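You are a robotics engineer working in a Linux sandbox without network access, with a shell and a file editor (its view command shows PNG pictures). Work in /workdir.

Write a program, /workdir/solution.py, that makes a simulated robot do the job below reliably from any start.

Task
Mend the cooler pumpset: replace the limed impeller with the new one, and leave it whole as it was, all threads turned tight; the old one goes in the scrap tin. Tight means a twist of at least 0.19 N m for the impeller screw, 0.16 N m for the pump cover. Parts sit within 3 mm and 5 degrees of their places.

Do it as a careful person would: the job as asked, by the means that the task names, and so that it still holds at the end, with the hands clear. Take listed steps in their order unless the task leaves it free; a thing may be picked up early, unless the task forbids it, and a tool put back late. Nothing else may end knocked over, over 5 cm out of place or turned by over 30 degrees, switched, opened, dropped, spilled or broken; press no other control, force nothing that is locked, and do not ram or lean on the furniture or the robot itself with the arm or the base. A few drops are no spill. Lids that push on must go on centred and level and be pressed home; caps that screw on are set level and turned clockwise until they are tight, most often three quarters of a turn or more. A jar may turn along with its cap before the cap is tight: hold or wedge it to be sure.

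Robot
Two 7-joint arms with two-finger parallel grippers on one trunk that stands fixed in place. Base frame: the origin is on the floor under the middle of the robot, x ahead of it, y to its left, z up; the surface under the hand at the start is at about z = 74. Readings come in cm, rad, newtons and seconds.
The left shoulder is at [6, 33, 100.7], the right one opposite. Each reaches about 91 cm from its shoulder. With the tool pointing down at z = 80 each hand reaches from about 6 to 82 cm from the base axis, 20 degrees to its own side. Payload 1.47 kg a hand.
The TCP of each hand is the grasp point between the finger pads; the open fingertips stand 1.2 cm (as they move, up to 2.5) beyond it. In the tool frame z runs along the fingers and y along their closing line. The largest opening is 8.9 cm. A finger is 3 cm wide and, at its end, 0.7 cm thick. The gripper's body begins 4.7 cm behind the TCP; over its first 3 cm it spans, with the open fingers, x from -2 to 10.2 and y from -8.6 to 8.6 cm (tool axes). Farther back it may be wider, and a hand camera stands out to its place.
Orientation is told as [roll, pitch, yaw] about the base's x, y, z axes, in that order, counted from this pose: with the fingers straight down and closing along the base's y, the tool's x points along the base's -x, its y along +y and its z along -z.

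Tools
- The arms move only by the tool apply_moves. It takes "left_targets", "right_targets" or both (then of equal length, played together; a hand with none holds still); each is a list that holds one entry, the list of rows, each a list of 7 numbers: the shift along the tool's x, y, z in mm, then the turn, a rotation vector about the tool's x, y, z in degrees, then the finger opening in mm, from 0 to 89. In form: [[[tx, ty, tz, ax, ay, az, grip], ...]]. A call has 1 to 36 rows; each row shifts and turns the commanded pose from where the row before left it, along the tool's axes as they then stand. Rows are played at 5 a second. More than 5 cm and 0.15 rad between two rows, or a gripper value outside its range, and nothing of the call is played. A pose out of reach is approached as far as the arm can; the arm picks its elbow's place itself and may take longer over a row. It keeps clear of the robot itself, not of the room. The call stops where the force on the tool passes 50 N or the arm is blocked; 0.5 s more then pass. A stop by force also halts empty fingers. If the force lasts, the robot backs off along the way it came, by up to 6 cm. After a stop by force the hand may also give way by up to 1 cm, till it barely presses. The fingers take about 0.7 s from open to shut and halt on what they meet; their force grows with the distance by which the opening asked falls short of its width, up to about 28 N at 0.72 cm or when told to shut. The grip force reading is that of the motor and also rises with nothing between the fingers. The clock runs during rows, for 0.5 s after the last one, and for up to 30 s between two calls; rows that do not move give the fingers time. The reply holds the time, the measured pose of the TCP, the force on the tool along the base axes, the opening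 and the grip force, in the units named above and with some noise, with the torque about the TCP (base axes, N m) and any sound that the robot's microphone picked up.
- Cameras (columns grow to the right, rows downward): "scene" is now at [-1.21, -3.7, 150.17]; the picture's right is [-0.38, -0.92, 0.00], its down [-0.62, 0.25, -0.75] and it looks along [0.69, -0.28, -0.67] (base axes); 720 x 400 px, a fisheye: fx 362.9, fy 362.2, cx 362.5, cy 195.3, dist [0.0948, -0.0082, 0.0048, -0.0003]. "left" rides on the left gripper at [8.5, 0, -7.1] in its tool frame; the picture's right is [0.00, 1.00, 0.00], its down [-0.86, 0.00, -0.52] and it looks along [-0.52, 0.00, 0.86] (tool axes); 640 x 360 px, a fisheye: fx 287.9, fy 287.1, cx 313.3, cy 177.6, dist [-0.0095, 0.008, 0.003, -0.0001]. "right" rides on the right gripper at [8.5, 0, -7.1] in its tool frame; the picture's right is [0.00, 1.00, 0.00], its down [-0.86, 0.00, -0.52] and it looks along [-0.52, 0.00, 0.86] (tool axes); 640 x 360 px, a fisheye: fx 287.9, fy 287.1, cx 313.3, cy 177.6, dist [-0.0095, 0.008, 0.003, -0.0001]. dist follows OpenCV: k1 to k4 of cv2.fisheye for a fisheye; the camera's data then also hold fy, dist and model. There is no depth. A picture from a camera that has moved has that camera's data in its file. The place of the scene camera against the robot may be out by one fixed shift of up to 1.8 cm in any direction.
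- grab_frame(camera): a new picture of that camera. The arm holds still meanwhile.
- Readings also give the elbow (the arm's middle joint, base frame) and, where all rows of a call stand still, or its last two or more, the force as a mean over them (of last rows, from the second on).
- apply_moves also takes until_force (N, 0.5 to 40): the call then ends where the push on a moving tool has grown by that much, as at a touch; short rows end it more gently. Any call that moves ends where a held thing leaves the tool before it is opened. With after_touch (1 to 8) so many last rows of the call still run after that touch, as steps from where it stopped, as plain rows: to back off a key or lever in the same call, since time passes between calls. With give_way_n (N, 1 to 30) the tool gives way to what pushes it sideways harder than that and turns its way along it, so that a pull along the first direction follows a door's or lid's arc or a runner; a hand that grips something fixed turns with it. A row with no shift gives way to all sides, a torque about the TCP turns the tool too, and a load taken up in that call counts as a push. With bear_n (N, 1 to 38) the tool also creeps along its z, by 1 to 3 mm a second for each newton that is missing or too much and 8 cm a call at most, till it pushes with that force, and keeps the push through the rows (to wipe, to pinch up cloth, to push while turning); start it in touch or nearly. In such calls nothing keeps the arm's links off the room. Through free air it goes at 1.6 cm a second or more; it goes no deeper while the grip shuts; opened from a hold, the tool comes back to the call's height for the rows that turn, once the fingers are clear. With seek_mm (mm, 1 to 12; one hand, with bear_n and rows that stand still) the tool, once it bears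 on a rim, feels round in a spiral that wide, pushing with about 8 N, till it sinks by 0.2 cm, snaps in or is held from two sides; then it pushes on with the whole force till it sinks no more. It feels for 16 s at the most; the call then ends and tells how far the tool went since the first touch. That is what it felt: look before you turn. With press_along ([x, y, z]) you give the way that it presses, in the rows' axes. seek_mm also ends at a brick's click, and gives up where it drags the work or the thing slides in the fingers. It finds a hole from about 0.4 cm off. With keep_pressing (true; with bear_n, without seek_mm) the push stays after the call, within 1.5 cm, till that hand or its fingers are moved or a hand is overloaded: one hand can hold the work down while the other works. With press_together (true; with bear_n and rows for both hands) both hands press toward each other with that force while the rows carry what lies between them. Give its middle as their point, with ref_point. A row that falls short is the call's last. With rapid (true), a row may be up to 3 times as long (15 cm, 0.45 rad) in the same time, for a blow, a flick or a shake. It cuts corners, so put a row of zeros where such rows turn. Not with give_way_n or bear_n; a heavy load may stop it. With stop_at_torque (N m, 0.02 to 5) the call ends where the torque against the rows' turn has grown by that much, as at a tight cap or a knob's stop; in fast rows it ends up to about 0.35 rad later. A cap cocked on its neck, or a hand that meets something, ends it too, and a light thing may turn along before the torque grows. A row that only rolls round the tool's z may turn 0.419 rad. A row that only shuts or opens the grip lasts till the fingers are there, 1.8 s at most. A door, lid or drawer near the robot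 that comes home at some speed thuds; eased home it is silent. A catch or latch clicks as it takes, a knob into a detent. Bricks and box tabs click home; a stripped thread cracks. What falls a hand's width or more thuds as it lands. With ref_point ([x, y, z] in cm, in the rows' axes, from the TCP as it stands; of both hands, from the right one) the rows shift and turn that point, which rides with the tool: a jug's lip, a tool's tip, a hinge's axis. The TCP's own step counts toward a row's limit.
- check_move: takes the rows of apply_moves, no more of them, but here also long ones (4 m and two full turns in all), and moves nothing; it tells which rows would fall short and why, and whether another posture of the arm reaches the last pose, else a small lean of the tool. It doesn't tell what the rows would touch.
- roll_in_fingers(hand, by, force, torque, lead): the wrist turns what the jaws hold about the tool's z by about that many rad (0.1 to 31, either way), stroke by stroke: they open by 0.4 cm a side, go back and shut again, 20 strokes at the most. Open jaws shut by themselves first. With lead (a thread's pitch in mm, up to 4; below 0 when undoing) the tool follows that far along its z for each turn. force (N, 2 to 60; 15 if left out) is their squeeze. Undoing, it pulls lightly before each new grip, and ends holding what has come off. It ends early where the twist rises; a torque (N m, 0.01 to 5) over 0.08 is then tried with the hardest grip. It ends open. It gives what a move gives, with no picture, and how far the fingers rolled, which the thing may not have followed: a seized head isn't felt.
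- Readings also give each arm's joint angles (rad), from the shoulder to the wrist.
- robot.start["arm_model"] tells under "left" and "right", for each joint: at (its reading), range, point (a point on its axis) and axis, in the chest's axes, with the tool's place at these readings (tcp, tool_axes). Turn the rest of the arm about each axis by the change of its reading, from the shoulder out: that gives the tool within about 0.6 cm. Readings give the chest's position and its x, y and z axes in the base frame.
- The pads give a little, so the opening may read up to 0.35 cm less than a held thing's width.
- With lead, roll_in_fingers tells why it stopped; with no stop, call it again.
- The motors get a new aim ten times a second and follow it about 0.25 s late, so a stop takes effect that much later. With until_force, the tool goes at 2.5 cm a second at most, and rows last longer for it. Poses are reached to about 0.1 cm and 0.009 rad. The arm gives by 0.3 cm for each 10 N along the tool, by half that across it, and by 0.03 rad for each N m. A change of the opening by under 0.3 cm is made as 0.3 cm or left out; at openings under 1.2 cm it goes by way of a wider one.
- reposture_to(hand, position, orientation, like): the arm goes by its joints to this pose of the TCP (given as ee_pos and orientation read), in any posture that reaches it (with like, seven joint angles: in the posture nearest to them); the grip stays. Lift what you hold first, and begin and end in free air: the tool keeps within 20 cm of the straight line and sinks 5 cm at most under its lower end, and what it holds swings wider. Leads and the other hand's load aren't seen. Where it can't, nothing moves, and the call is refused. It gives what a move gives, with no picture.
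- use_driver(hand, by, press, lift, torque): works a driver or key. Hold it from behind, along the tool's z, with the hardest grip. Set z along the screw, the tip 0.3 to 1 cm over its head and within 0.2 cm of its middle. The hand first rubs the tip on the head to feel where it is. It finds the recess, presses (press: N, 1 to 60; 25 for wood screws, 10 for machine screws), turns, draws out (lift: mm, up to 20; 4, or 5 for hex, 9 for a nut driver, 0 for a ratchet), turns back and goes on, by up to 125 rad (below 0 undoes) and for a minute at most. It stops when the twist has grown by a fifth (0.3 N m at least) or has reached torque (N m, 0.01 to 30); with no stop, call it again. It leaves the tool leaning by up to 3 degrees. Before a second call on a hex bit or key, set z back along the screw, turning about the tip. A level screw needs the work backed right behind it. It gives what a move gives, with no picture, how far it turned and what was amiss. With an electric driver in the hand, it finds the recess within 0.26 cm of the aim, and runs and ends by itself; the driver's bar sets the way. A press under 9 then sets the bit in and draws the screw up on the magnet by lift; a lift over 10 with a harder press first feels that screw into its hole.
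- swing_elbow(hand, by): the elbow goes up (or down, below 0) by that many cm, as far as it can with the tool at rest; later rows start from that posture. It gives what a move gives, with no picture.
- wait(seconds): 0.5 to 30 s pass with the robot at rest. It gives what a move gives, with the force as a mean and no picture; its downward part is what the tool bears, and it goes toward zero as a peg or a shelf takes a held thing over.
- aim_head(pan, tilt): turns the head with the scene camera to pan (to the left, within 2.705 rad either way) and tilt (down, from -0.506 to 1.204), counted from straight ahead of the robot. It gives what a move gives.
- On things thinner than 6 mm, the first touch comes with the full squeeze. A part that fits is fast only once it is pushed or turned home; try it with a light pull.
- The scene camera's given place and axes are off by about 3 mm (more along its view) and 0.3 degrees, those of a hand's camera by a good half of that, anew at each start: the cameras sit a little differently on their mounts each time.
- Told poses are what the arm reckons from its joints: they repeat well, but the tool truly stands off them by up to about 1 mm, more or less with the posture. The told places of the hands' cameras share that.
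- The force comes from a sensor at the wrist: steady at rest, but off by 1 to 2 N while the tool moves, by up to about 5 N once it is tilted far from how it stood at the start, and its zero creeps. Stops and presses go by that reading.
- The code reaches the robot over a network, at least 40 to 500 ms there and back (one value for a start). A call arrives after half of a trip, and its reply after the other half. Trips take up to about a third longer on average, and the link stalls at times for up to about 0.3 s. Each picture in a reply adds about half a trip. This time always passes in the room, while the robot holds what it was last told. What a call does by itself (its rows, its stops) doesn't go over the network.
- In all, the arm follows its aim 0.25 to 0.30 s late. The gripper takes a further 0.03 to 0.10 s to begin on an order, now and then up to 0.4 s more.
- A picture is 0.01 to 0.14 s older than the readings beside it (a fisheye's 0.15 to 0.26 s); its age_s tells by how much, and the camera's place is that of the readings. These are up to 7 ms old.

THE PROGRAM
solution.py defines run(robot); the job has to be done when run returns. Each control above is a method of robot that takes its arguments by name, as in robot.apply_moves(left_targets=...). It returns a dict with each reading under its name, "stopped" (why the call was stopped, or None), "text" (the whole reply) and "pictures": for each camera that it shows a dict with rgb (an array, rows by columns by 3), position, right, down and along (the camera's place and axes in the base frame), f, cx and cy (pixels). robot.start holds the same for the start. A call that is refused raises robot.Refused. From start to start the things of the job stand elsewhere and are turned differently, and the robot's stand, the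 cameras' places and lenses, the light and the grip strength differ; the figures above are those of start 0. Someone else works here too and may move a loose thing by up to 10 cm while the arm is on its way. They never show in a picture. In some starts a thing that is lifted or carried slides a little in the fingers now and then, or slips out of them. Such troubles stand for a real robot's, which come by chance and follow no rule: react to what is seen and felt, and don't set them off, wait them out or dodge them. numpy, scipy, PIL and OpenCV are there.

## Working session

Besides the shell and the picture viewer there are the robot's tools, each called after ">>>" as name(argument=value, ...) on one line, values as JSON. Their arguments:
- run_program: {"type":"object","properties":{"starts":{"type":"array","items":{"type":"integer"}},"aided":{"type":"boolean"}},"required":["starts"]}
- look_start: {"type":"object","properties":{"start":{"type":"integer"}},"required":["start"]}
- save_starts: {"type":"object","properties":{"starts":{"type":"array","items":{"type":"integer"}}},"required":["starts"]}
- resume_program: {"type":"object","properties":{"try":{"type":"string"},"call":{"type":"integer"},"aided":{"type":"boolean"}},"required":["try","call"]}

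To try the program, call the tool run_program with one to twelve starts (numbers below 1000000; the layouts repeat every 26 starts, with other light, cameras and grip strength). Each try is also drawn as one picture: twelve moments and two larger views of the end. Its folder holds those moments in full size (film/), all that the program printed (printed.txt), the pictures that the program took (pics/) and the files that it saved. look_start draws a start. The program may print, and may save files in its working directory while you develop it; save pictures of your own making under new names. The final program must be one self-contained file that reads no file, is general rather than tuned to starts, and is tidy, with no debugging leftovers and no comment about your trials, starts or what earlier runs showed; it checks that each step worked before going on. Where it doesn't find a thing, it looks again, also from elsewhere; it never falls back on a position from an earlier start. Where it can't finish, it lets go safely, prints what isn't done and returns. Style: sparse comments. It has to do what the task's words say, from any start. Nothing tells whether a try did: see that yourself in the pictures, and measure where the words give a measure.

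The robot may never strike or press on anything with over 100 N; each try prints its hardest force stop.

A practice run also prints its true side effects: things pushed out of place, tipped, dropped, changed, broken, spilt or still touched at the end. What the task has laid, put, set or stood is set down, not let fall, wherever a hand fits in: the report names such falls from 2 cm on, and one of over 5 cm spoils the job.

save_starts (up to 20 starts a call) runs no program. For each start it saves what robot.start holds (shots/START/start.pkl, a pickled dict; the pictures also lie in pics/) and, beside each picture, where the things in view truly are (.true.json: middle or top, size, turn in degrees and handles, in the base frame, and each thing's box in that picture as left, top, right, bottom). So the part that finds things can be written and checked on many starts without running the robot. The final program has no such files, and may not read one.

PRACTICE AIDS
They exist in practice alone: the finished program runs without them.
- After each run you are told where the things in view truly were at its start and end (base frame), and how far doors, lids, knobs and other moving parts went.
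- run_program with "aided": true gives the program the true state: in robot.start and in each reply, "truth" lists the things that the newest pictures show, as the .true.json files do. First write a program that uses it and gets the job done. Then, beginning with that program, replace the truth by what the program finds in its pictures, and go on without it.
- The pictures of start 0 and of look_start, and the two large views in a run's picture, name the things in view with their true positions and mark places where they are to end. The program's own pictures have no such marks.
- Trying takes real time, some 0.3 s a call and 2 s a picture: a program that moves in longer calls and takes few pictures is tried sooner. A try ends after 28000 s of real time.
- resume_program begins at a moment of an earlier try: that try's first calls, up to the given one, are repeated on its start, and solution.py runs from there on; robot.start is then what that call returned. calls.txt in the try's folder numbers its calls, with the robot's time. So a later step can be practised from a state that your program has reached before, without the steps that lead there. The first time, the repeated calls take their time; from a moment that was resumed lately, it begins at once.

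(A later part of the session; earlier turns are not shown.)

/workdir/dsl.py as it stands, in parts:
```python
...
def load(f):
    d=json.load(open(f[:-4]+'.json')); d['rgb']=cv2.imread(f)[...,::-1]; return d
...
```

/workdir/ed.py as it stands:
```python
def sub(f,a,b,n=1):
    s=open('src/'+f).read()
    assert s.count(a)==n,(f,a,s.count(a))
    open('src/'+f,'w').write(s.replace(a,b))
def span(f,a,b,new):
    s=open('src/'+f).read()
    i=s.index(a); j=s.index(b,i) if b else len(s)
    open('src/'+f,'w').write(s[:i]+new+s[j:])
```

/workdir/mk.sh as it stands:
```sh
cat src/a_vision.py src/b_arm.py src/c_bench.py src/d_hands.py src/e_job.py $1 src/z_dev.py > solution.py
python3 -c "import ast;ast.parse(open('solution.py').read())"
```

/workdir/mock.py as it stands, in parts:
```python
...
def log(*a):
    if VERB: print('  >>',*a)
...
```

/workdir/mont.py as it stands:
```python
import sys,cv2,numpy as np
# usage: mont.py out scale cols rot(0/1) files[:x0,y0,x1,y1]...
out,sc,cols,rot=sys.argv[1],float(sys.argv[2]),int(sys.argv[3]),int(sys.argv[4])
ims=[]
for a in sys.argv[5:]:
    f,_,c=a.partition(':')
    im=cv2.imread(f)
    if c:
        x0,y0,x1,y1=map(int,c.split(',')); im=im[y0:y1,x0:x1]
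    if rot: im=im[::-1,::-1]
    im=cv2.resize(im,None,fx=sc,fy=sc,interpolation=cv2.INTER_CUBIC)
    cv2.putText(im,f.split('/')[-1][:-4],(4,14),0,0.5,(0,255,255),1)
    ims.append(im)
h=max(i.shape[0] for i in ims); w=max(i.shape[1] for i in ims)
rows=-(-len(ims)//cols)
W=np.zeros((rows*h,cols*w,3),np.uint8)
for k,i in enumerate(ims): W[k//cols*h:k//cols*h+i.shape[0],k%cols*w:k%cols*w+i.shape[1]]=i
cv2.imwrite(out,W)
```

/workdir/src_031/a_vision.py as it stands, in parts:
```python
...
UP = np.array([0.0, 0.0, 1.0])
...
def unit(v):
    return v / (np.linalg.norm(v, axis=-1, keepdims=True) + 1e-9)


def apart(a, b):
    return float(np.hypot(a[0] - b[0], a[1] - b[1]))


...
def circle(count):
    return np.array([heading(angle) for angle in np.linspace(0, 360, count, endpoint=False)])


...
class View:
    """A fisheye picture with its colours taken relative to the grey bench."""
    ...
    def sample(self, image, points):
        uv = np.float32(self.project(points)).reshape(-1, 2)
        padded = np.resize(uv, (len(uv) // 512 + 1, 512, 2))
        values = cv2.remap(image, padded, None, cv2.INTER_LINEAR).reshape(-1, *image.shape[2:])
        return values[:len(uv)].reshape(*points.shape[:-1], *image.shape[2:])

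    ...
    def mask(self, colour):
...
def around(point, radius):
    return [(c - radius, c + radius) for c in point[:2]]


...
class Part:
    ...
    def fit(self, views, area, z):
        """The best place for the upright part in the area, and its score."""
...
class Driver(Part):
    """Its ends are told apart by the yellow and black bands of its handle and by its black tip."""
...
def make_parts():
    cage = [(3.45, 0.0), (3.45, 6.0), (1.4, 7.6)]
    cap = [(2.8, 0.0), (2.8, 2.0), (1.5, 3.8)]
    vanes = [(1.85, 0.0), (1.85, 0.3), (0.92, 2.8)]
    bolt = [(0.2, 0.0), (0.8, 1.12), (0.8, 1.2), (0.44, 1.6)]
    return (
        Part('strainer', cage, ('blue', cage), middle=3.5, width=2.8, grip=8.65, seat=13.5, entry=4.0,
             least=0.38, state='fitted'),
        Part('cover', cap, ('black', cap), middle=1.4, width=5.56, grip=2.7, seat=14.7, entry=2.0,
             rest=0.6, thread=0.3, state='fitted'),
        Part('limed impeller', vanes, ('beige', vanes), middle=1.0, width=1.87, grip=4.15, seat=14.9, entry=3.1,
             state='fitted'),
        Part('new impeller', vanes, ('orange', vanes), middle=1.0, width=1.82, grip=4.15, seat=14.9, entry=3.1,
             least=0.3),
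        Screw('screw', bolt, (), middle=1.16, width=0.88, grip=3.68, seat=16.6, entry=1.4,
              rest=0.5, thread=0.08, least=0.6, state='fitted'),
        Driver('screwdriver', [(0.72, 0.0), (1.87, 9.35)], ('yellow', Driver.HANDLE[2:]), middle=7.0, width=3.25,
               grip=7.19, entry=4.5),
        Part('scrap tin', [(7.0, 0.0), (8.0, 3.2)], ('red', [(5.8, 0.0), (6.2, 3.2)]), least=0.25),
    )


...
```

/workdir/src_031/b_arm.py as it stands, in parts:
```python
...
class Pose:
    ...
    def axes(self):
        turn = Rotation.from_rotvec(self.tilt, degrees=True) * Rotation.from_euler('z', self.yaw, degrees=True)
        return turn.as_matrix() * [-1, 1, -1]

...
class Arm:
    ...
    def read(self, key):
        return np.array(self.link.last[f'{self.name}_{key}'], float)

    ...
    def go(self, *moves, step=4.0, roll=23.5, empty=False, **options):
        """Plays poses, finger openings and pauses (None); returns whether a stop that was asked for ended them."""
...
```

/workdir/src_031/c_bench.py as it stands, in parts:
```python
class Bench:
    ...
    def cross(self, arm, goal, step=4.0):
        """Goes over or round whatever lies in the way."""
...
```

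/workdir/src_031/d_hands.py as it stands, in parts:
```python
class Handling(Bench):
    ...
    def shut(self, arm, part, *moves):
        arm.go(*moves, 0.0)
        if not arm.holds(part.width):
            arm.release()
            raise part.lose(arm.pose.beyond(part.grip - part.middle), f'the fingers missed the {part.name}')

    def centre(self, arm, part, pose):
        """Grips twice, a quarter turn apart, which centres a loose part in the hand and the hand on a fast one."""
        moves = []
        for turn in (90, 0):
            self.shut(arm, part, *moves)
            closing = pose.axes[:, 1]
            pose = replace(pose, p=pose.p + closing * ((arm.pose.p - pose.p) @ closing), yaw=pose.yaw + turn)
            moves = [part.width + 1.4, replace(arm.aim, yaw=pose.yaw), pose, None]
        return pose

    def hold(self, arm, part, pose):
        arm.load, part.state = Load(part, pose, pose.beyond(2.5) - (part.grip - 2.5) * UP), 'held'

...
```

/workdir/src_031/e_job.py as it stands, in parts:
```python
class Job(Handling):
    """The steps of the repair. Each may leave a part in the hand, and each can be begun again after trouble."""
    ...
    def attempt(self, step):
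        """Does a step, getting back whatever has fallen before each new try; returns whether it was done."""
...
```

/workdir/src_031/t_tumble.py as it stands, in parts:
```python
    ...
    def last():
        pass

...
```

```bash
cd /workdir; for s in 419 425; do echo == $s; awk '{printf "%s:%s:%.1f ", $1, substr($4,1,1), $2-p; p=$2} END{print ""}' runs/031_start$s/calls.txt | fold -w 220; ls runs/031_start$s/pics | grep png | tr '\n' ' '; echo; done; echo == 414;  awk '{printf "%s:%s:%.1f ", $1, substr($4,1,1), $2-p; p=$2} END{print ""}' runs/031_start414/calls.txt | fold -w 220
```

```text
== 419
1:r:2.2 2:r:2.3 3:a:1.6 4:g:0.5 5:g:0.7 6:g:0.7 7:r:7.9 8:a:3.0 9:r:4.1 10:a:5.4 11:g:0.4 12:a:2.6 13:a:2.9 14:a:1.2 15:a:1.7 16:a:1.8 17:a:1.5 18:a:3.2 19:a:1.3 20:a:2.6 21:a:3.8 22:a:5.3 23:a:3.3 24:a:1.8 25:a:5.3 26:a
:2.4 27:a:2.9 28:a:1.1 29:a:1.8 30:a:2.8 31:a:2.3 32:a:3.6 33:a:5.3 34:a:3.5 35:a:1.6 36:a:6.2 37:a:3.5 38:a:1.6 39:a:1.5 40:a:1.7 41:a:6.6 42:a:3.5 43:a:2.0 44:a:4.9 45:g:0.7 46:a:1.4 47:a:3.3 48:a:1.5 49:a:3.2 50:a:2.2
 51:a:5.7 52:a:2.4 53:a:1.5 54:u:28.1 55:a:4.7 56:a:8.2 57:a:2.4 58:a:2.1 59:a:2.2 60:a:4.3 61:g:0.4 62:a:4.2 63:g:0.4 64:a:5.0 65:a:5.9 66:g:0.4 67:a:4.2 68:g:0.5 69:a:6.0 70:a:5.8 71:a:2.0 72:a:2.7 73:a:1.2 74:a:2.0 75
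:a:2.5 76:a:1.5 77:a:3.6 78:a:4.1 79:a:2.8 80:a:6.1 81:a:3.7 82:a:4.3 83:a:2.8 84:a:1.5 85:a:3.6 86:a:4.1 87:a:2.5 88:a:1.6 89:a:3.5 90:a:4.4 91:a:2.6 92:a:1.5 93:a:3.5 94:a:4.3 95:a:2.8 96:a:1.5 97:a:3.6 98:a:1.5 99:a:4
.7 100:a:2.5 101:a:1.5 102:a:3.6 103:a:1.5 104:a:1.5 105:a:2.5 106:a:1.6 107:a:1.7 108:a:1.7 109:a:3.2 110:a:4.9 111:a:3.2 112:a:1.8 113:a:5.2 114:g:0.5 115:a:1.6 116:a:2.0 117:a:1.5 118:a:3.0 119:a:6.0 120:a:4.9 121:a:1
.9 122:a:1.5 123:a:2.3 124:a:3.3 125:a:1.1 126:a:4.4 127:g:0.4 128:a:1.6 129:a:2.0 130:a:3.9 131:a:2.0 132:a:1.6 133:a:1.7 134:a:4.9 135:a:5.8 136:a:1.1 137:a:4.7 138:a:4.3 139:a:2.0 140:a:1.6 141:a:3.9 142:a:4.3 143:a:2
.5 144:a:1.7 145:a:3.7 146:a:4.4 147:a:2.4 148:a:1.8 149:a:4.4 150:a:4.2 151:a:2.2 152:a:6.1 153:a:3.9 154:a:4.4 155:a:2.3 156:a:1.5 157:a:3.9 158:a:4.3 159:a:2.2 160:a:1.6 161:a:3.5 162:a:4.4 163:a:2.2 164:a:1.5 165:a:1
.7 166:a:1.4 167:a:2.1 168:a:3.4 169:a:1.1 170:a:5.7 171:g:0.5 172:a:1.4 173:a:3.3 174:a:1.9 175:a:3.3 176:a:2.2 177:a:2.6 178:g:0.4 179:a:1.4 180:a:3.3 181:a:1.6 182:a:3.1 183:a:2.2 184:a:4.9 185:a:2.3 186:a:1.5 187:u:2
0.9 188:a:4.7 189:a:8.2 190:a:2.5 191:a:1.8 192:a:2.5 193:a:5.0 194:g:0.5 195:a:1.7 196:a:3.0 197:a:1.7 198:a:1.4 199:a:3.2 200:g:0.4 201:a:3.0 202:g:0.4 203:a:3.0 204:g:0.5 205:a:4.6 206:g:0.4 207:a:3.1 208:g:0.4 209:a:
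3.3 210:g:0.4 211:a:4.2 212:g:0.5 213:a:1.6 214:a:2.9 215:a:2.0 216:a:3.8 217:a:6.2 218:a:4.9 219:a:3.1 220:a:4.7 221:a:2.9 222:a:4.8 223:a:2.9 224:a:5.0 225:a:5.2 226:a:1.1 227:a:1.2 228:a:1.4 229:a:2.9 230:a:3.0 231:a:
1.2 232:a:3.8 233:g:0.4 234:a:1.5 235:a:1.9 236:a:1.6 237:a:3.1 238:a:5.4 239:a:4.9 240:a:5.4 241:a:1.5 242:a:1.7 243:a:1.4 244:a:2.6 245:a:3.1 246:a:1.1 247:a:6.2 248:a:5.6 249:g:0.4 250:a:1.6 251:a:2.0 252:a:1.7 253:a:
3.7 254:g:0.4 255:a:2.5 256:g:0.4 257:a:2.4 258:g:0.5 259:a:2.2 260:g:0.5 261:a:2.8 262:a:3.3 263:a:1.8 264:a:2.3 265:g:0.5 266:g:0.6 267:a:4.2 
000_left.png 000_right.png 000_scene.png 005_scene.png 006_left.png 007_right.png 015_right.png 064_right.png 085_right.png 087_right.png 091_left.png 093_left.png 147_right.png 161_right.png 211_right.png 218_right.png 236_right.png 243_right.png 245_right.png 247_right.png 249_right.png 251_right.png 253_right.png 255_right.png 278_right.png 295_left.png 301_left.png 303_left.png 305_left.png 307_left.png 312_left.png 313_left.png 
== 425
1:r:2.3 2:r:2.1 3:a:1.2 4:g:0.2 5:g:0.2 6:g:0.2 7:r:7.8 8:a:2.7 9:r:3.9 10:a:5.8 11:g:0.1 12:a:2.1 13:a:3.0 14:a:0.9 15:a:1.5 16:a:1.4 17:a:1.3 18:a:3.5 19:a:2.0 20:a:0.9 21:a:1.3 22:a:2.7 23:a:1.1 24:a:2.1 25:a:3.6 26:a
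:5.2 27:a:3.3 28:a:1.5 29:a:5.1 30:a:2.1 31:a:2.9 32:a:0.9 33:a:1.7 34:a:2.4 35:a:2.0 36:a:3.3 37:a:5.3 38:a:3.2 39:a:1.3 40:a:1.2 41:a:5.0 42:a:3.3 43:a:1.3 44:a:1.2 45:a:1.3 46:a:6.6 47:a:3.1 48:a:1.7 49:a:4.5 50:g:0.1
 51:a:1.0 52:a:3.1 53:a:1.3 54:a:2.7 55:a:1.9 56:a:5.4 57:a:2.1 58:a:1.2 59:u:26.7 60:a:5.0 61:a:6.4 62:a:1.5 63:a:9.8 64:a:1.7 65:a:1.9 66:a:5.3 67:g:0.1 68:a:3.8 69:g:0.1 70:a:4.9 71:a:5.2 72:g:0.1 73:a:3.8 74:g:0.2 75
:a:5.2 76:a:5.7 77:a:1.7 78:a:3.1 79:a:0.9 80:a:1.6 81:a:2.4 82:a:1.2 83:a:3.3 84:a:4.1 85:a:2.4 86:a:1.2 87:a:3.3 88:a:4.1 89:a:2.4 90:a:1.3 91:a:3.3 92:a:4.1 93:a:2.5 94:a:5.9 95:a:3.2 96:a:4.3 97:a:2.4 98:a:5.8 99:a:3
.5 100:a:4.1 101:a:2.0 102:a:1.3 103:a:3.4 104:a:1.3 105:a:4.3 106:a:2.5 107:a:1.2 108:a:3.5 109:a:1.3 110:a:1.2 111:a:2.4 112:a:1.3 113:a:1.5 114:a:1.8 115:a:3.1 116:a:4.4 117:a:3.3 118:a:1.5 119:a:4.7 120:g:0.2 121:a:1
.1 122:a:1.7 123:a:1.1 124:a:3.0 125:a:5.4 126:a:5.0 127:a:1.1 128:a:2.1 129:a:2.6 130:a:0.9 131:a:4.2 132:g:0.1 133:a:1.3 134:a:1.6 135:a:3.7 136:a:1.7 137:a:1.3 138:a:1.5 139:a:3.9 140:a:4.9 141:a:1.8 142:a:0.9 143:a:3
.3 144:a:4.1 145:a:2.1 146:a:1.3 147:a:3.7 148:a:4.0 149:a:2.2 150:a:1.4 151:a:3.3 152:a:3.8 153:a:1.6 154:a:1.3 155:a:3.8 156:a:4.1 157:a:2.1 158:a:1.3 159:a:3.2 160:a:4.1 161:a:2.2 162:a:1.2 163:a:3.3 164:a:3.8 165:a:1
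.8 166:a:1.3 167:a:3.3 168:a:4.1 169:a:2.1 170:a:1.2 171:a:1.4 172:a:1.0 173:a:1.8 174:a:3.0 175:a:0.9 176:a:5.7 177:g:0.1 178:a:1.0 179:a:3.1 180:a:1.3 181:a:3.4 182:a:1.8 183:a:2.3 184:g:0.2 185:a:1.0 186:a:3.0 187:a:1
.3 188:a:2.7 189:a:1.9 190:a:4.5 191:a:2.1 192:a:1.3 193:u:22.9 194:a:4.9 195:a:7.8 196:a:2.3 197:a:1.5 198:a:2.7 199:a:4.5 200:g:0.2 201:a:1.1 202:a:2.9 203:a:1.4 204:a:1.5 205:a:1.1 206:a:2.9 207:g:0.1 208:a:2.6 209:g:
0.2 210:a:2.9 211:g:0.2 212:a:3.2 213:g:0.1 214:a:2.6 215:g:0.1 216:a:2.6 217:g:0.1 218:a:4.5 219:g:0.2 220:a:1.1 221:a:2.7 222:a:1.8 223:a:3.5 224:a:6.6 225:a:4.6 226:a:2.6 227:a:4.5 228:a:2.8 229:a:4.9 230:a:2.7 231:a:
4.7 232:a:4.7 233:a:0.9 234:a:0.9 235:a:1.0 236:a:2.6 237:a:3.1 238:a:0.8 239:a:3.6 240:g:0.1 241:a:1.2 242:a:1.7 243:a:1.0 244:a:2.9 245:a:4.8 246:a:4.4 247:a:5.3 248:a:1.3 249:a:1.5 250:a:2.2 251:a:3.0 252:a:0.9 253:a:
6.2 254:a:5.3 255:g:0.1 256:a:1.2 257:a:1.7 258:a:1.3 259:a:4.3 260:g:0.1 261:a:2.5 262:a:3.1 263:a:1.5 264:a:2.1 265:g:0.1 266:g:0.2 267:a:4.3 
000_left.png 000_right.png 000_scene.png 005_scene.png 006_left.png 007_right.png 015_right.png 069_right.png 091_right.png 094_right.png 097_left.png 100_left.png 154_right.png 167_right.png 217_right.png 224_right.png 242_right.png 250_right.png 252_right.png 254_right.png 256_right.png 258_right.png 260_right.png 262_right.png 285_right.png 301_left.png 307_left.png 312_left.png 313_left.png 
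== 414
1:r:2.7 2:r:2.3 3:a:1.5 4:g:0.3 5:g:0.5 6:g:0.5 7:r:8.3 8:a:2.9 9:r:4.2 10:a:5.9 11:g:0.3 12:a:2.4 13:a:2.8 14:a:1.1 15:a:1.6 16:a:1.7 17:a:1.5 18:a:3.4 19:a:1.2 20:a:2.1 21:a:3.7 22:a:5.6 23:a:3.1 24:a:1.7 25:a:5.6 26:a
:2.4 27:a:3.1 28:a:1.1 29:a:1.8 30:a:2.7 31:a:2.4 32:a:3.6 33:a:5.3 34:a:3.4 35:a:1.5 36:a:1.4 37:a:5.4 38:a:3.6 39:a:1.5 40:a:1.4 41:a:1.9 42:a:5.3 43:a:3.1 44:a:1.9 45:a:6.1 46:g:0.3 47:a:1.3 48:a:3.3 49:a:2.0 50:a:3.6
 51:a:2.0 52:a:5.6 53:a:2.3 54:a:1.5 55:u:30.5 56:a:5.4 57:a:6.6 58:a:1.7 59:a:6.3 60:a:2.1 61:a:2.0 62:a:5.5 63:g:0.3 64:a:4.1 65:g:0.3 66:a:5.1 67:a:5.3 68:g:0.3 69:a:4.0 70:g:0.4 71:a:5.5 72:a:6.1 73:a:1.9 74:a:3.0 75
:a:1.1 76:a:1.9 77:a:2.5 78:a:1.4 79:a:3.5 80:a:4.3 81:a:2.5 82:a:6.1 83:a:3.4 84:a:4.3 85:a:2.7 86:a:1.4 87:a:3.5 88:a:4.3 89:a:2.6 90:a:1.5 91:a:3.4 92:a:4.3 93:a:2.7 94:a:1.4 95:a:3.5 96:a:4.3 97:a:2.6 98:a:6.0 99:a:3
.5 100:a:1.5 101:a:5.1 102:a:2.8 103:a:1.4 104:a:3.5 105:a:1.5 106:a:1.5 107:a:2.4 108:a:1.7 109:a:1.7 110:a:1.6 111:a:3.3 112:a:4.6 113:a:3.5 114:a:1.6 115:a:4.1 116:g:0.3 117:a:1.5 118:a:1.9 119:a:1.5 120:a:3.3 121:a:6
.5 122:a:5.2 123:a:1.3 124:a:2.4 125:a:3.3 126:a:1.1 127:a:4.4 128:g:0.3 129:a:1.5 130:a:1.8 131:a:3.9 132:a:1.7 133:a:1.4 134:a:1.7 135:a:4.4 136:a:5.8 137:a:1.1 138:a:3.5 139:a:4.2 140:a:1.8 141:a:1.2 142:a:4.0 143:a:4
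.0 144:a:1.9 145:a:1.3 146:a:4.6 147:a:4.9 148:a:1.8 149:a:2.1 150:a:4.2 151:a:4.1 152:a:1.6 153:a:1.2 154:a:3.9 155:a:4.1 156:a:2.4 157:a:1.3 158:a:4.1 159:a:4.5 160:a:2.3 161:a:1.3 162:a:4.3 163:a:4.5 164:a:2.5 165:a:1
.2 166:a:3.7 167:a:4.0 168:a:1.8 169:a:1.3 170:a:3.4 171:a:4.1 172:a:2.2 173:a:1.3 174:a:3.5 175:a:4.0 176:a:1.8 177:a:1.3 178:a:1.2 179:a:2.3 180:a:2.1 181:a:1.1 182:a:2.1 183:a:2.0 184:a:2.3 185:a:1.1 186:a:1.8 187:a:2
.6 188:a:2.1 189:a:3.4 190:a:4.1 191:a:1.7 192:a:1.7 193:a:3.9 194:a:4.2 195:a:2.3 196:a:1.4 197:a:4.5 198:a:4.3 199:a:2.1 200:a:2.1 201:a:3.5 202:a:4.2 203:a:2.2 204:a:1.5 205:a:3.5 206:a:4.2 207:a:2.3 208:a:1.5 209:a:5
.1 210:a:4.3 211:a:2.0 212:a:1.3 213:a:3.8 214:a:4.3 215:a:2.4 216:a:1.4 217:a:1.6 218:a:1.3 219:a:2.1 220:a:3.4 221:a:1.1 222:a:5.6 223:g:0.4 224:a:1.2 225:a:3.3 226:a:1.5 227:a:3.2 228:a:2.1 229:a:2.5 230:g:0.3 231:a:1
.2 232:a:3.3 233:a:1.3 234:a:3.2 235:a:2.1 236:a:4.7 237:a:2.3 238:a:1.4 239:u:21.6 240:a:4.6 241:a:4.7 242:a:6.5 243:a:1.9 244:a:2.1 245:a:4.3 246:g:0.3 247:a:1.5 248:a:2.9 249:a:2.0 250:a:3.8 251:a:5.4 252:a:4.9 253:a:
2.8 254:a:5.1 255:a:2.9 256:a:4.7 257:a:2.9 258:a:5.7 259:a:4.7 260:a:1.1 261:a:1.1 262:a:1.3 263:a:2.7 264:a:3.2 265:a:1.1 266:a:3.9 267:g:0.3 268:a:1.4 269:a:1.9 270:a:1.5 271:a:3.0 272:a:5.1 273:a:5.0 274:a:5.3 275:a:
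1.4 276:a:2.1 277:a:2.5 278:a:3.4 279:a:1.1 280:a:6.3 281:a:5.3 282:g:0.3 283:a:1.4 284:a:1.9 285:a:1.5 286:a:4.0 287:g:0.3 288:a:2.1 289:g:0.3 290:a:2.9 291:a:3.4 292:a:1.7 293:a:2.3 294:g:0.3 295:g:0.5 296:a:4.7 
```

```bash
cd /workdir && awk '/STEP remove_cover/,/STEP loosen/' runs/032_start419/log.txt | sed 's/ J \([-0-9.]* \)\{7\}/ /' | cut -c1-150 | head -50;  awk '/STEP fit_cover/,/STEP fit_strainer/' runs/032_start419/log.txt | sed 's/ J \([-0-9.]* \)\{7\}/ /' | cut -c1-150 | grep -v " T " | head -40
```

```text
   >> STEP remove_cover
   >> route right None 0 [50. -8. 86.] [65. -5. 97.] [92, 92, 92, 92, 92, 92, 92, 92, 92, 92, 92, 95, 97, 97, 97, 97, 97, 97]
25 t67.8 R r22  [64.99, -5.01, 96.92] [ 0.2  0.  55.6] F [-0.3, -0.3, 0.1] Tz 0.01 w 7.15 
26 t70.2 R r3  [64.98, -5.0, 95.99] [ 0.2  0.  55.6] F [0.0, -0.1, 0.0] Tz 0.01 w 0.0 
27 t73.6 R r16 {'until_force': 2.0} [65.0, -4.93, 94.95] [ 0.2  0.  55.6] F [-0.1, -0.2, 0.6] Tz 0.02 w 0.0 stopped in row 12 (right hand): TOUCH
28 t74.7 R r1  [64.96, -4.97, 95.6] [ 0.2  0.  55.6] F [0.0, -0.4, -0.1] Tz 0.0 w 0.0 
   >> top cover -0.01
29 t76.6 R r2  [64.97, -4.98, 95.59] [ 0.2  0.  55.6] F [0.0, -0.5, -0.2] Tz 0.0 w 6.81 
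30 t79.4 R r9 {'until_force': 5.0} [64.96, -4.99, 91.35] [-0.2 -0.1 55.6] F [-0.3, 0.0, 0.2] Tz 0.01 w 6.81 
31 t81.7 R r3  [65.01, -4.98, 91.42] [-0.3 -0.2 55.6] F [-0.3, 0.1, 0.0] Tz 0.01 w 5.57 
32 t85.2 R r13  [64.98, -4.95, 91.65] [-0.1 -0.1 -4.6] F [-0.2, 0.4, 0.1] Tz 0.01 w 5.57 
        T pump cover [65.0, -5.0, 90.9] tilt 0 yaw -150.0 rel [-0.02 -0.05  0.75]
33 t90.5 R r17  [65.0, -4.93, 91.69] [ 0.   0.  55.2] F [-0.2, -0.4, 0.1] Tz 0.01 w 5.59 
34 t94.0 R r13  [65.05, -4.99, 91.95] [ 0.   0.  -4.6] F [-0.3, 0.5, -0.1] Tz -0.03 w 5.59 
        T pump cover [65.0, -5.0, 91.1] tilt 0 yaw 150.0 rel [ 0.05 -0.01  0.85]
35 t95.6 R r3  [65.05, -4.99, 91.96] [ 0.   0.  -4.6] F [-0.3, 0.7, -4.7] Tz 0.04 w 5.59 
36 t101.9 R r17  [65.01, -4.98, 91.96] [-0.2  0.  55.2] F [-0.1, 0.0, -0.5] Tz 0.01 w 5.57 
37 t105.5 R r13  [65.01, -5.0, 92.2] [ 0.1 -0.2 -4.5] F [-0.6, -0.1, -0.2] Tz 0.01 w 5.57 
        T pump cover [65.0, -5.0, 91.3] tilt 0 yaw 90.0 rel [ 0.01 -0.    0.9 ]
38 t107.0 R r3  [65.0, -4.99, 92.36] [ 0.1 -0.2 -4.7] F [-0.1, 0.0, -0.4] Tz 0.01 w 5.57 
        T pump cover [65.0, -5.0, 91.5] tilt 0 yaw 90.0 rel [ 0.   -0.01  0.86]
39 t108.5 R r3 {'until_force': 2.5} [64.96, -4.99, 92.71] [ 0.1 -0.3 -4.7] F [-0.4, 0.0, -0.4] Tz 0.01 w 5.57 
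        T pump cover [65.0, -5.0, 91.9] tilt 0 yaw 90.0 rel [-0.04 -0.01  0.81]
40 t110.3 R r4 {'until_force': 10} [64.99, -4.95, 93.63] [ 0.1 -0.2 -4.7] F [-0.4, 0.2, -0.9] Tz 0.01 w 5.57 
        T pump cover [65.0, -5.0, 92.8] tilt 0 yaw 90.0 rel [-0.01 -0.05  0.83]
   >> route right cover 0 [65. -5. 94.] [ 56. -30.  80.] [97, 97, 97, 97, 97, 97, 97, 96, 90, 88, 82, 81, 81, 81, 81]
41 t116.8 R r27  [56.01, -30.06, 79.79] [ -0.2  -0.1 -71.6] F [-0.3, -0.2, -0.4] Tz 0.02 w 5.57 
        T pump cover [56.0, -30.1, 78.9] tilt 0 yaw 23.0 rel [-0.03 -0.02  0.89]
42 t120.4 R r16 {'until_force': 2.5} [56.02, -30.03, 76.77] [ -0.2  -0.1 -71.6] F [-0.3, 0.0, 0.1] Tz 0.01 w 5.57 stopped in row 13 (right hand): TOUC
        T pump cover [56.0, -30.0, 75.9] tilt 0 yaw 23.0 rel [ 0.04 -0.01  0.87]
   >> put cover [ 56. -30.  74.] 0.07
43 t122.3 R r4  [55.93, -30.1, 81.84] [ -0.2  -0.1 -71.6] F [-0.2, 0.1, -0.2] Tz 0.0 w 7.2 
        T pump cover [56.0, -30.1, 75.9] tilt 0 yaw 23.0 rel [-0.01  0.09  5.94]
   >> STEP loosen_screw
   >> STEP fit_cover
   >> plan cover Pose(p=array([ 56. , -30. ,  76.7]), yaw=np.float64(-311.5663696375495), tilt=array([-0.,  0.,  0.]))
   >> route right None 0 [ 69. -32.  88.] [ 56. -30.  84.] [89, 89, 89, 89, 89, 89, 88, 84, 84, 84, 84, 84, 84, 84, 84, 84]
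192 t599.7 R r20  [55.96, -29.97, 83.96] [ 0.2 -0.2 48. ] F [-0.8, 0.0, 0.8] Tz 0.03 w 7.73 
193 grab_frame {'camera': 'right'}
   >> sight cover [ 56.21 -30.19  74.  ] 1.0
194 t601.7 R r2  [56.18, -30.06, 81.29] [ 0.2 -0.2 48.1] F [-0.5, 0.2, 0.4] Tz 0.02 w 7.73 
195 t604.7 R r10 {'until_force': 5.0} [56.08, -30.09, 76.68] [ 0.2 -0.1 48.1] F [-0.7, 0.0, -0.1] Tz 0.03 w 7.73 
196 t606.5 R r1  [56.16, -30.12, 76.66] [ 0.1 -0.2 48.6] F [-0.7, -0.3, 0.1] Tz 0.02 w 5.59 
197 t610.1 R r8  [56.13, -30.09, 76.67] [ -0.1  -0.1 138.4] F [-0.4, 0.1, 0.7] Tz 0.03 w 5.59 
   >> route right cover 1 [ 56. -30.  77.] [65. -5. 95.] [82, 82, 82, 82, 82, 81, 81, 81, 85, 86, 90, 91, 96, 97, 97, 97, 97, 97, 97, 97]
198 t617.4 R r31  [64.97, -4.93, 94.88] [-0.1  0.  -4.5] F [-0.6, -0.1, -0.1] Tz 0.04 w 5.59 
199 t622.2 R r24 {'until_force': 2.5} [65.02, -4.98, 91.99] [-0.2  0.  -4.5] F [-0.1, 0.3, 0.2] Tz 0.03 w 5.59 stopped in row 20 (right hand): TOUCH
   >> insert cover -0.03
200 t625.2 R r10 {'stop_at_torque': 0.28} [64.98, -4.94, 91.81] [ -0.2   0.1 138.6] F [-1.6, -0.5, -0.3] Tz 0.01 w 5.59 
201 t630.0 R r14  [65.0, -4.97, 91.89] [ 0.  -0.1 -4.7] F [-0.9, -0.5, 2.4] Tz 0.02 w 5.57 
202 t632.9 R r10 {'stop_at_torque': 0.28} [64.99, -5.0, 91.71] [ -0.1   0.  138.2] F [-0.9, 0.4, 3.1] Tz 0.07 w 5.57 
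203 t637.8 R r14  [64.97, -4.98, 91.61] [-0.1 -0.1 -4.6] F [-0.7, 0.0, 0.1] Tz 0.05 w 5.52 
204 t640.7 R r10 {'stop_at_torque': 0.28} [65.02, -4.99, 91.43] [ -0.1  -0.1 138.2] F [-1.2, 0.0, 0.2] Tz 0.03 w 5.52 
205 t645.5 R r14  [65.05, -4.97, 91.49] [-0.1  0.1 -4.7] F [-0.6, 0.4, 2.6] Tz 0.01 w 5.59 
206 t650.6 R r35 {'stop_at_torque': 0.28} [65.02, -5.0, 91.44] [  0.    0.2 -67.7] F [-0.9, -0.4, 0.7] Tz -0.19 w 5.59 stopped in row 17 (right hand):
207 t651.8 R r1  [65.02, -5.0, 91.44] [  0.    0.2 -67.9] F [-0.6, -0.5, 0.5] Tz 0.27 w 5.59 
   >> twist 0.27
   >> cover 714.41
208 t653.1 R r1  [65.02, -5.0, 91.44] [  0.    0.2 -68.4] F [-1.0, -0.1, 0.2] Tz 0.04 w 7.2 
209 t656.0 R r5  [65.04, -4.97, 95.96] [  0.    0.2 -68.4] F [-0.8, 0.1, 0.0] Tz 0.02 w 0.0 
210 t659.1 R r16 {'until_force': 2.0} [65.03, -4.99, 94.97] [  0.    0.2 -68.4] F [-0.6, 0.0, 0.5] Tz 0.03 w 0.0 stopped in row 11 (right hand): TOUCH
211 t660.2 R r1  [65.03, -4.99, 95.57] [  0.    0.2 -68.4] F [-0.8, -0.3, 0.2] Tz 0.03 w 0.0 
   >> top cover 0.01
   >> STEP fit_strainer
```

```bash
cd /workdir && python3 mont.py v/m.png 0.75 3 0 runs/031_start419/pics/{236,243,255}_right.png runs/031_start425/pics/{242,250,262}_right.png; python3 - <<'EOF'
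import json
for s,ns in ((419,(236,243,255)),(425,(242,250,262))):
    for n in ns:
        d=json.load(open(f'/workdir/runs/031_start{s}/pics/{n}_right.json')); print(s,n,d.get('position'),d.get('right'))
EOF
```

```text
419 236 [50.44, -36.45, 91.04] [-0.7483, 0.6634, 0.0017]
419 243 [45.2, -34.86, 92.59] [-0.3963, 0.9181, 0.0006]
419 255 [54.96, -27.08, 91.02] [0.1196, -0.9929, -0.0009]
425 242 [52.19, -38.12, 91.06] [-0.7203, 0.6936, 0.0023]
425 250 [46.62, -37.83, 92.68] [-0.3226, 0.9465, -0.0027]
425 262 [63.83, -37.81, 91.05] [-0.0861, -0.9963, 0.0012]
```

View /workdir/v/m.png

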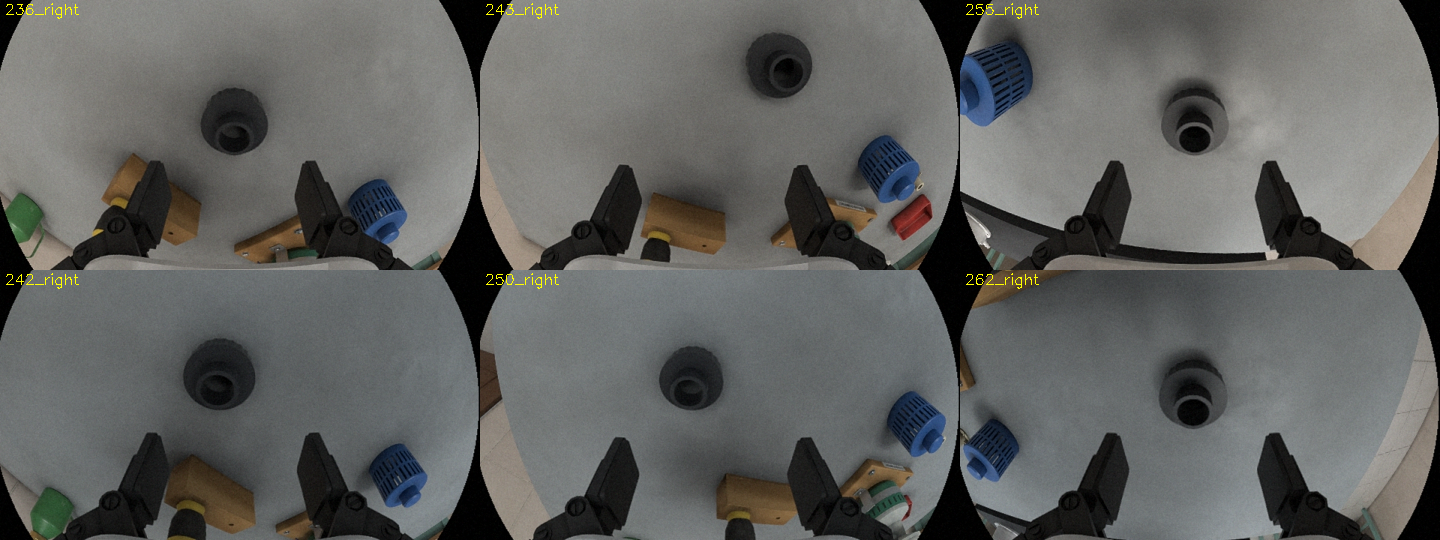

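```bash
cd /workdir && cat > drv4.py <<'EOF'
import re,glob,sys,json
from PIL import Image
exec(open('src/a_vision.py').read())
np.set_printoptions(precision=2,suppress=True,floatmode='fixed',sign=' ')
PUMP={**{k:(65,-5) for k in (0,3,5,8,12,14,22)},**{k:(65,-10) for k in (1,6,7,11,13,15,19,21,23,25)},**{k:(65,0) for k in (2,9,18,20,24)},**{k:(65,5) for k in (4,10,16)},17:(70,-15)}
V=[]
for d in sorted(glob.glob('runs/029_start*')+glob.glob('runs/030_start*')+glob.glob('runs/031_start*')):
    hole=np.array([*PUMP[int(d[-3:])%26],74.76])+[4,-27,0]
    for f in sorted(glob.glob(d+'/pics/*_right.json')):
        c=json.load(open(f)); p=np.array(c['position'])
        if abs(apart(p,hole)-8.5)<0.8 and abs(p[2]-95.05)<0.4 and abs(c['along'][2]+0.86)<0.02:
            c['rgb']=np.array(Image.open(f[:-4]+'png').convert('RGB')); c.setdefault('f',c.get('fx'))
            V.append((d[-3:],View(c),hole))
print(len(V))
drv=make_parts()[5]
for rings in ([(1.7,8.4),(1.2,9.2)],[(1.7,8.55),(1.2,9.35)],[(1.6,8.6),(1.2,9.35)],[(1.55,8.7),(1.0,9.35)],[(1.7,8.7),(1.2,9.35)],[(1.7,8.65),(1.2,9.45)]):
    drv.look=('yellow',rings); E=[]
    for s,v,hole in V:
        at,sc=drv.fit([v],around(hole,3),hole[2]); away=unit((hole-v.eye)*[1,1,0])
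        E.append([(at-hole)@away,(at-hole)@np.cross(UP,away),sc])
    E=np.array(E); E=E[abs(E[:,:2]).max(1)<1]; print(rings,len(E),E.mean(0),E.std(0),E[:,2].min().round(2))
EOF
python3 drv4.py
```

```text
114
[(1.7, 8.4), (1.2, 9.2)] 110 [ 0.18 -0.04  0.84] [ 0.14  0.12  0.05] 0.68
[(1.7, 8.55), (1.2, 9.35)] 110 [ 0.07 -0.04  0.85] [ 0.14  0.12  0.04] 0.75
[(1.6, 8.6), (1.2, 9.35)] 110 [-0.01 -0.04  0.76] [ 0.14  0.12  0.08] 0.58
[(1.55, 8.7), (1.0, 9.35)] 110 [ 0.03 -0.03  0.59] [ 0.21  0.13  0.10] 0.4
[(1.7, 8.7), (1.2, 9.35)] 110 [ 0.03 -0.04  0.84] [ 0.14  0.13  0.04] 0.7
[(1.7, 8.65), (1.2, 9.45)] 110 [ 0.01 -0.04  0.86] [ 0.14  0.12  0.04] 0.78
```

```bash
cd /workdir && cat src/t_loop.py
```

```text
_go = Arm.go
_plan = {'armed': None}

def go(self, *moves, **options):
    load = self.load
    if load and len(moves) > 5 and not options.get('empty') and _plan['armed'] is load.part:
        _plan['armed'] = None
        poses = [m for m in moves if m is not None]
        k = int(_plan['rng'].uniform(0.2, 0.95) * len(poses))
        _go(self, *poses[:k + 1], **options)
        log('DROP', load.part.name, self.pose.p)
        _go(self, min(self.width + 2.5, 8.9), poses[min(k + 1, len(poses) - 1)], None, None, **options)
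        raise load.part.lose(np.append(self.pose.p[:2], TABLE + 2), 'dropped on purpose')
    return _go(self, *moves, **options)

Arm.go = go

class Late(Exception): pass

def run(robot):
    rng = _plan['rng'] = np.random.default_rng(int(abs(robot.start['left_ee_pos'][0] * 1000 + robot.start['right_ee_pos'][2] * 37000)))
    job = Job(robot)
    call = job.link.call
    def timed(name, **kw):
        if job.link.last['clock'] > 1350: raise Late
        return call(name, **kw)
    job.link.call = timed
    def do(step):
        for _ in range(7):
            try:
                job.clear_up()
                log('STEP', step.__name__)
                step()
                job.left.mishaps, job.right.mishaps = [], []
                return
            except Trouble as t:
                log('TROUBLE', t)
        raise Late
    def carry(part, back=False):
        done = []
        def step():
            if done: return
            arm = job.right if part is job.driver else job.worker
            if job.plan_grip(arm, part, 90)[0] > 3.2 and part is not job.driver: job.shift(part)
            job.take(arm, part)
            if part is job.driver: job.holster = arm.aim.beyond(part.grip); arm.go(arm.within_reach(arm.aim.raised(part.entry + 0.7)), step=1.0)
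            done.append(1)
            goal = Pose(job.pump + (19.5 + part.grip + 1.5) * UP, arm.yaws(job.pump)[1])
            if not back: _plan['armed'] = part
            job.travel(arm, goal, step=3.0)
            _plan['armed'] = part
            job.put_away(arm)
        step.__name__ = 'carry ' + part.name
        return step
    def screw_trip():
        done = []
        def step():
            part = job.screw
            if part.state == 'lost':
                job.old.at = job.old.fit(job.look_round(job.old), around(job.old.at, 12.0), TABLE)[0]
                job.retrieve(part)
            if done: return
            job.pick_screw()
            done.append(1)
            job.worker.go(job.worker.aim.raised(1.8), step=0.5)
            _plan['armed'] = part
            job.travel(job.worker, replace(job.over_seat(part, 2.9), p=job.over_seat(part, 2.9).p + 2.5 * heading(rng.uniform(0, 360))), step=3.0)
        step.__name__ = 'screw trip'
        return step
    try:
        for step in (job.survey, job.locate_pump, job.remove_strainer, job.remove_cover): do(step)
        log('PUMP', job.pump)
        if MODE(job, rng):
            while True:
                part = rng.choice([job.driver] * 6 + [job.cover, job.cover, job.new, job.strainer])
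                do(carry(part, part is job.driver and rng.random() < 0.3))
                do(job.remove_strainer); do(job.remove_cover)
        do(job.loosen_screw)
        if rng.random() < 0.6: _plan['armed'] = job.old
        do(job.remove_impeller)
        do(job.fit_impeller)
        while True: do(screw_trip())
    except Late:
        log('END')

def MODE(job, rng):
    return int(round(job.pump[1] / 5)) % 2 != 0
```

```bash
cd /workdir && cat > drv5.py <<'EOF'
exec(open('drv4.py').read().split("drv=make_parts")[0])
drv=make_parts()[5]
seen=set(); R=[]
for s,v,hole in V:
    out=[]
    for rings in ([(1.7,8.4),(1.2,9.2)],[(1.7,8.65),(1.2,9.45)]):
        drv.look=('yellow',rings); at,sc=drv.fit([v],around(hole,3),hole[2])
        for h in (8.6,8.75,8.9):
            rim, turn = np.multiply.outer([1.65, 1.75, 1.85, 1.95], circle(72)), circle(72) @ [1, 1j, 0]
            yellow = v.sample(v.mask('yellow'), at + h * UP + rim).mean(0)
            out.append((np.degrees(np.angle(-yellow @ turn ** 4)) / 4+45)%90-45)
    R.append([s not in seen,*out]); seen.add(s)
R=np.array(R); F=R[R[:,0]>0,1:]
print('first sights (true 0): mean',F.mean(0),'sd',F.std(0),'max',abs(F-F.mean(0)).max(0))
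D=(R[:,1:]-R[:,1:2]+45)%90-45; print('vs old',D.mean(0),D.std(0))
EOF
python3 drv5.py
```

```text
114
first sights (true 0): mean [ 4.80  4.78  4.29  4.82  4.99  5.28] sd [ 0.69  1.05  2.00  0.85  0.73  0.84] max [ 1.61  2.57  4.71  2.03  2.11  1.79]
vs old [ 0.00 -0.41 -0.85 -0.11  0.26  0.29] [ 0.00  1.83  5.02  2.84  3.82  4.77]
```

```bash
cd /workdir && python3 - <<'EOF'
from ed import *
sub('a_vision.py',"""        Driver('screwdriver', [(0.72, 0.0), (1.87, 9.35)], ('yellow', Driver.HANDLE[2:]), middle=7.0, width=3.25,
               grip=7.19, entry=4.5),
""","""        Driver('screwdriver', [(0.72, 0.0), (1.87, 9.35)], ('yellow', [(1.7, 8.65), (1.2, 9.45)]), middle=7.0,
               width=3.25, grip=7.19, entry=4.5),
""")
span('d_hands.py',"    def centre(self, arm, part, pose):","    def hold(self","""    def rock(self, arm):
        \"\"\"Rocks a gripped part in its hole; returns the middle between the places where it holds the hand back.\"\"\"
        start, ends = replace(arm.aim, p=arm.pose.p), []
        for side in (0.5, -0.5):
            arm.go(replace(start, p=start.p + side * start.axes[:, 1]), None)
            ends.append(arm.pose.p)
        arm.go(start)
        log('rock', start.p, *ends)
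        return np.mean(ends, 0)

    def centre(self, arm, part, pose):
        \"\"\"Grips twice, a quarter turn apart, which centres a loose part in the hand and the hand on a fast one.\"\"\"
        moves = []
        for turn in (90, 0):
            self.shut(arm, part, *moves)
            closing, middle = pose.axes[:, 1], self.rock(arm) if part is self.driver else arm.pose.p
            pose = replace(pose, p=pose.p + closing * ((middle - pose.p) @ closing), yaw=pose.yaw + turn)
            moves = [part.width + 1.4, replace(arm.aim, yaw=pose.yaw), pose, None]
        if part is self.driver:
            self.shut(arm, part, *moves)
        return pose

""")
EOF
cat > src/t_drive.py <<'EOF'


def run(robot):
    job = Job(robot)
    for step in (job.survey, job.locate_pump, job.remove_strainer, job.remove_cover):
        job.attempt(step)
    while job.link.last['clock'] < 560:
        for step in (job.loosen_screw, job.tighten_screw):
            job.attempt(step)
    job.attempt(job.stand_back)
EOF
python3 mock.py 3 | tail -3; python3 mock.py 4 | tail -1; sh mk.sh src/t_drive.py
```

```text
l 16 [ 55.  54. 102.] 222 tilt 0.0 1.91 {}
The pumpset is mended, and the limed impeller is in the scrap tin.
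3 [ 52 -19] [(50, -8), (58, -30), (48, 6)] t 585 calls 193 pics 18 stretch 64.30 j7 2.88 
4 [51  1] [(56, 22), (48, 12), (52, -10)] t 590 calls 194 pics 18 stretch 64.30 j7 2.62 
```

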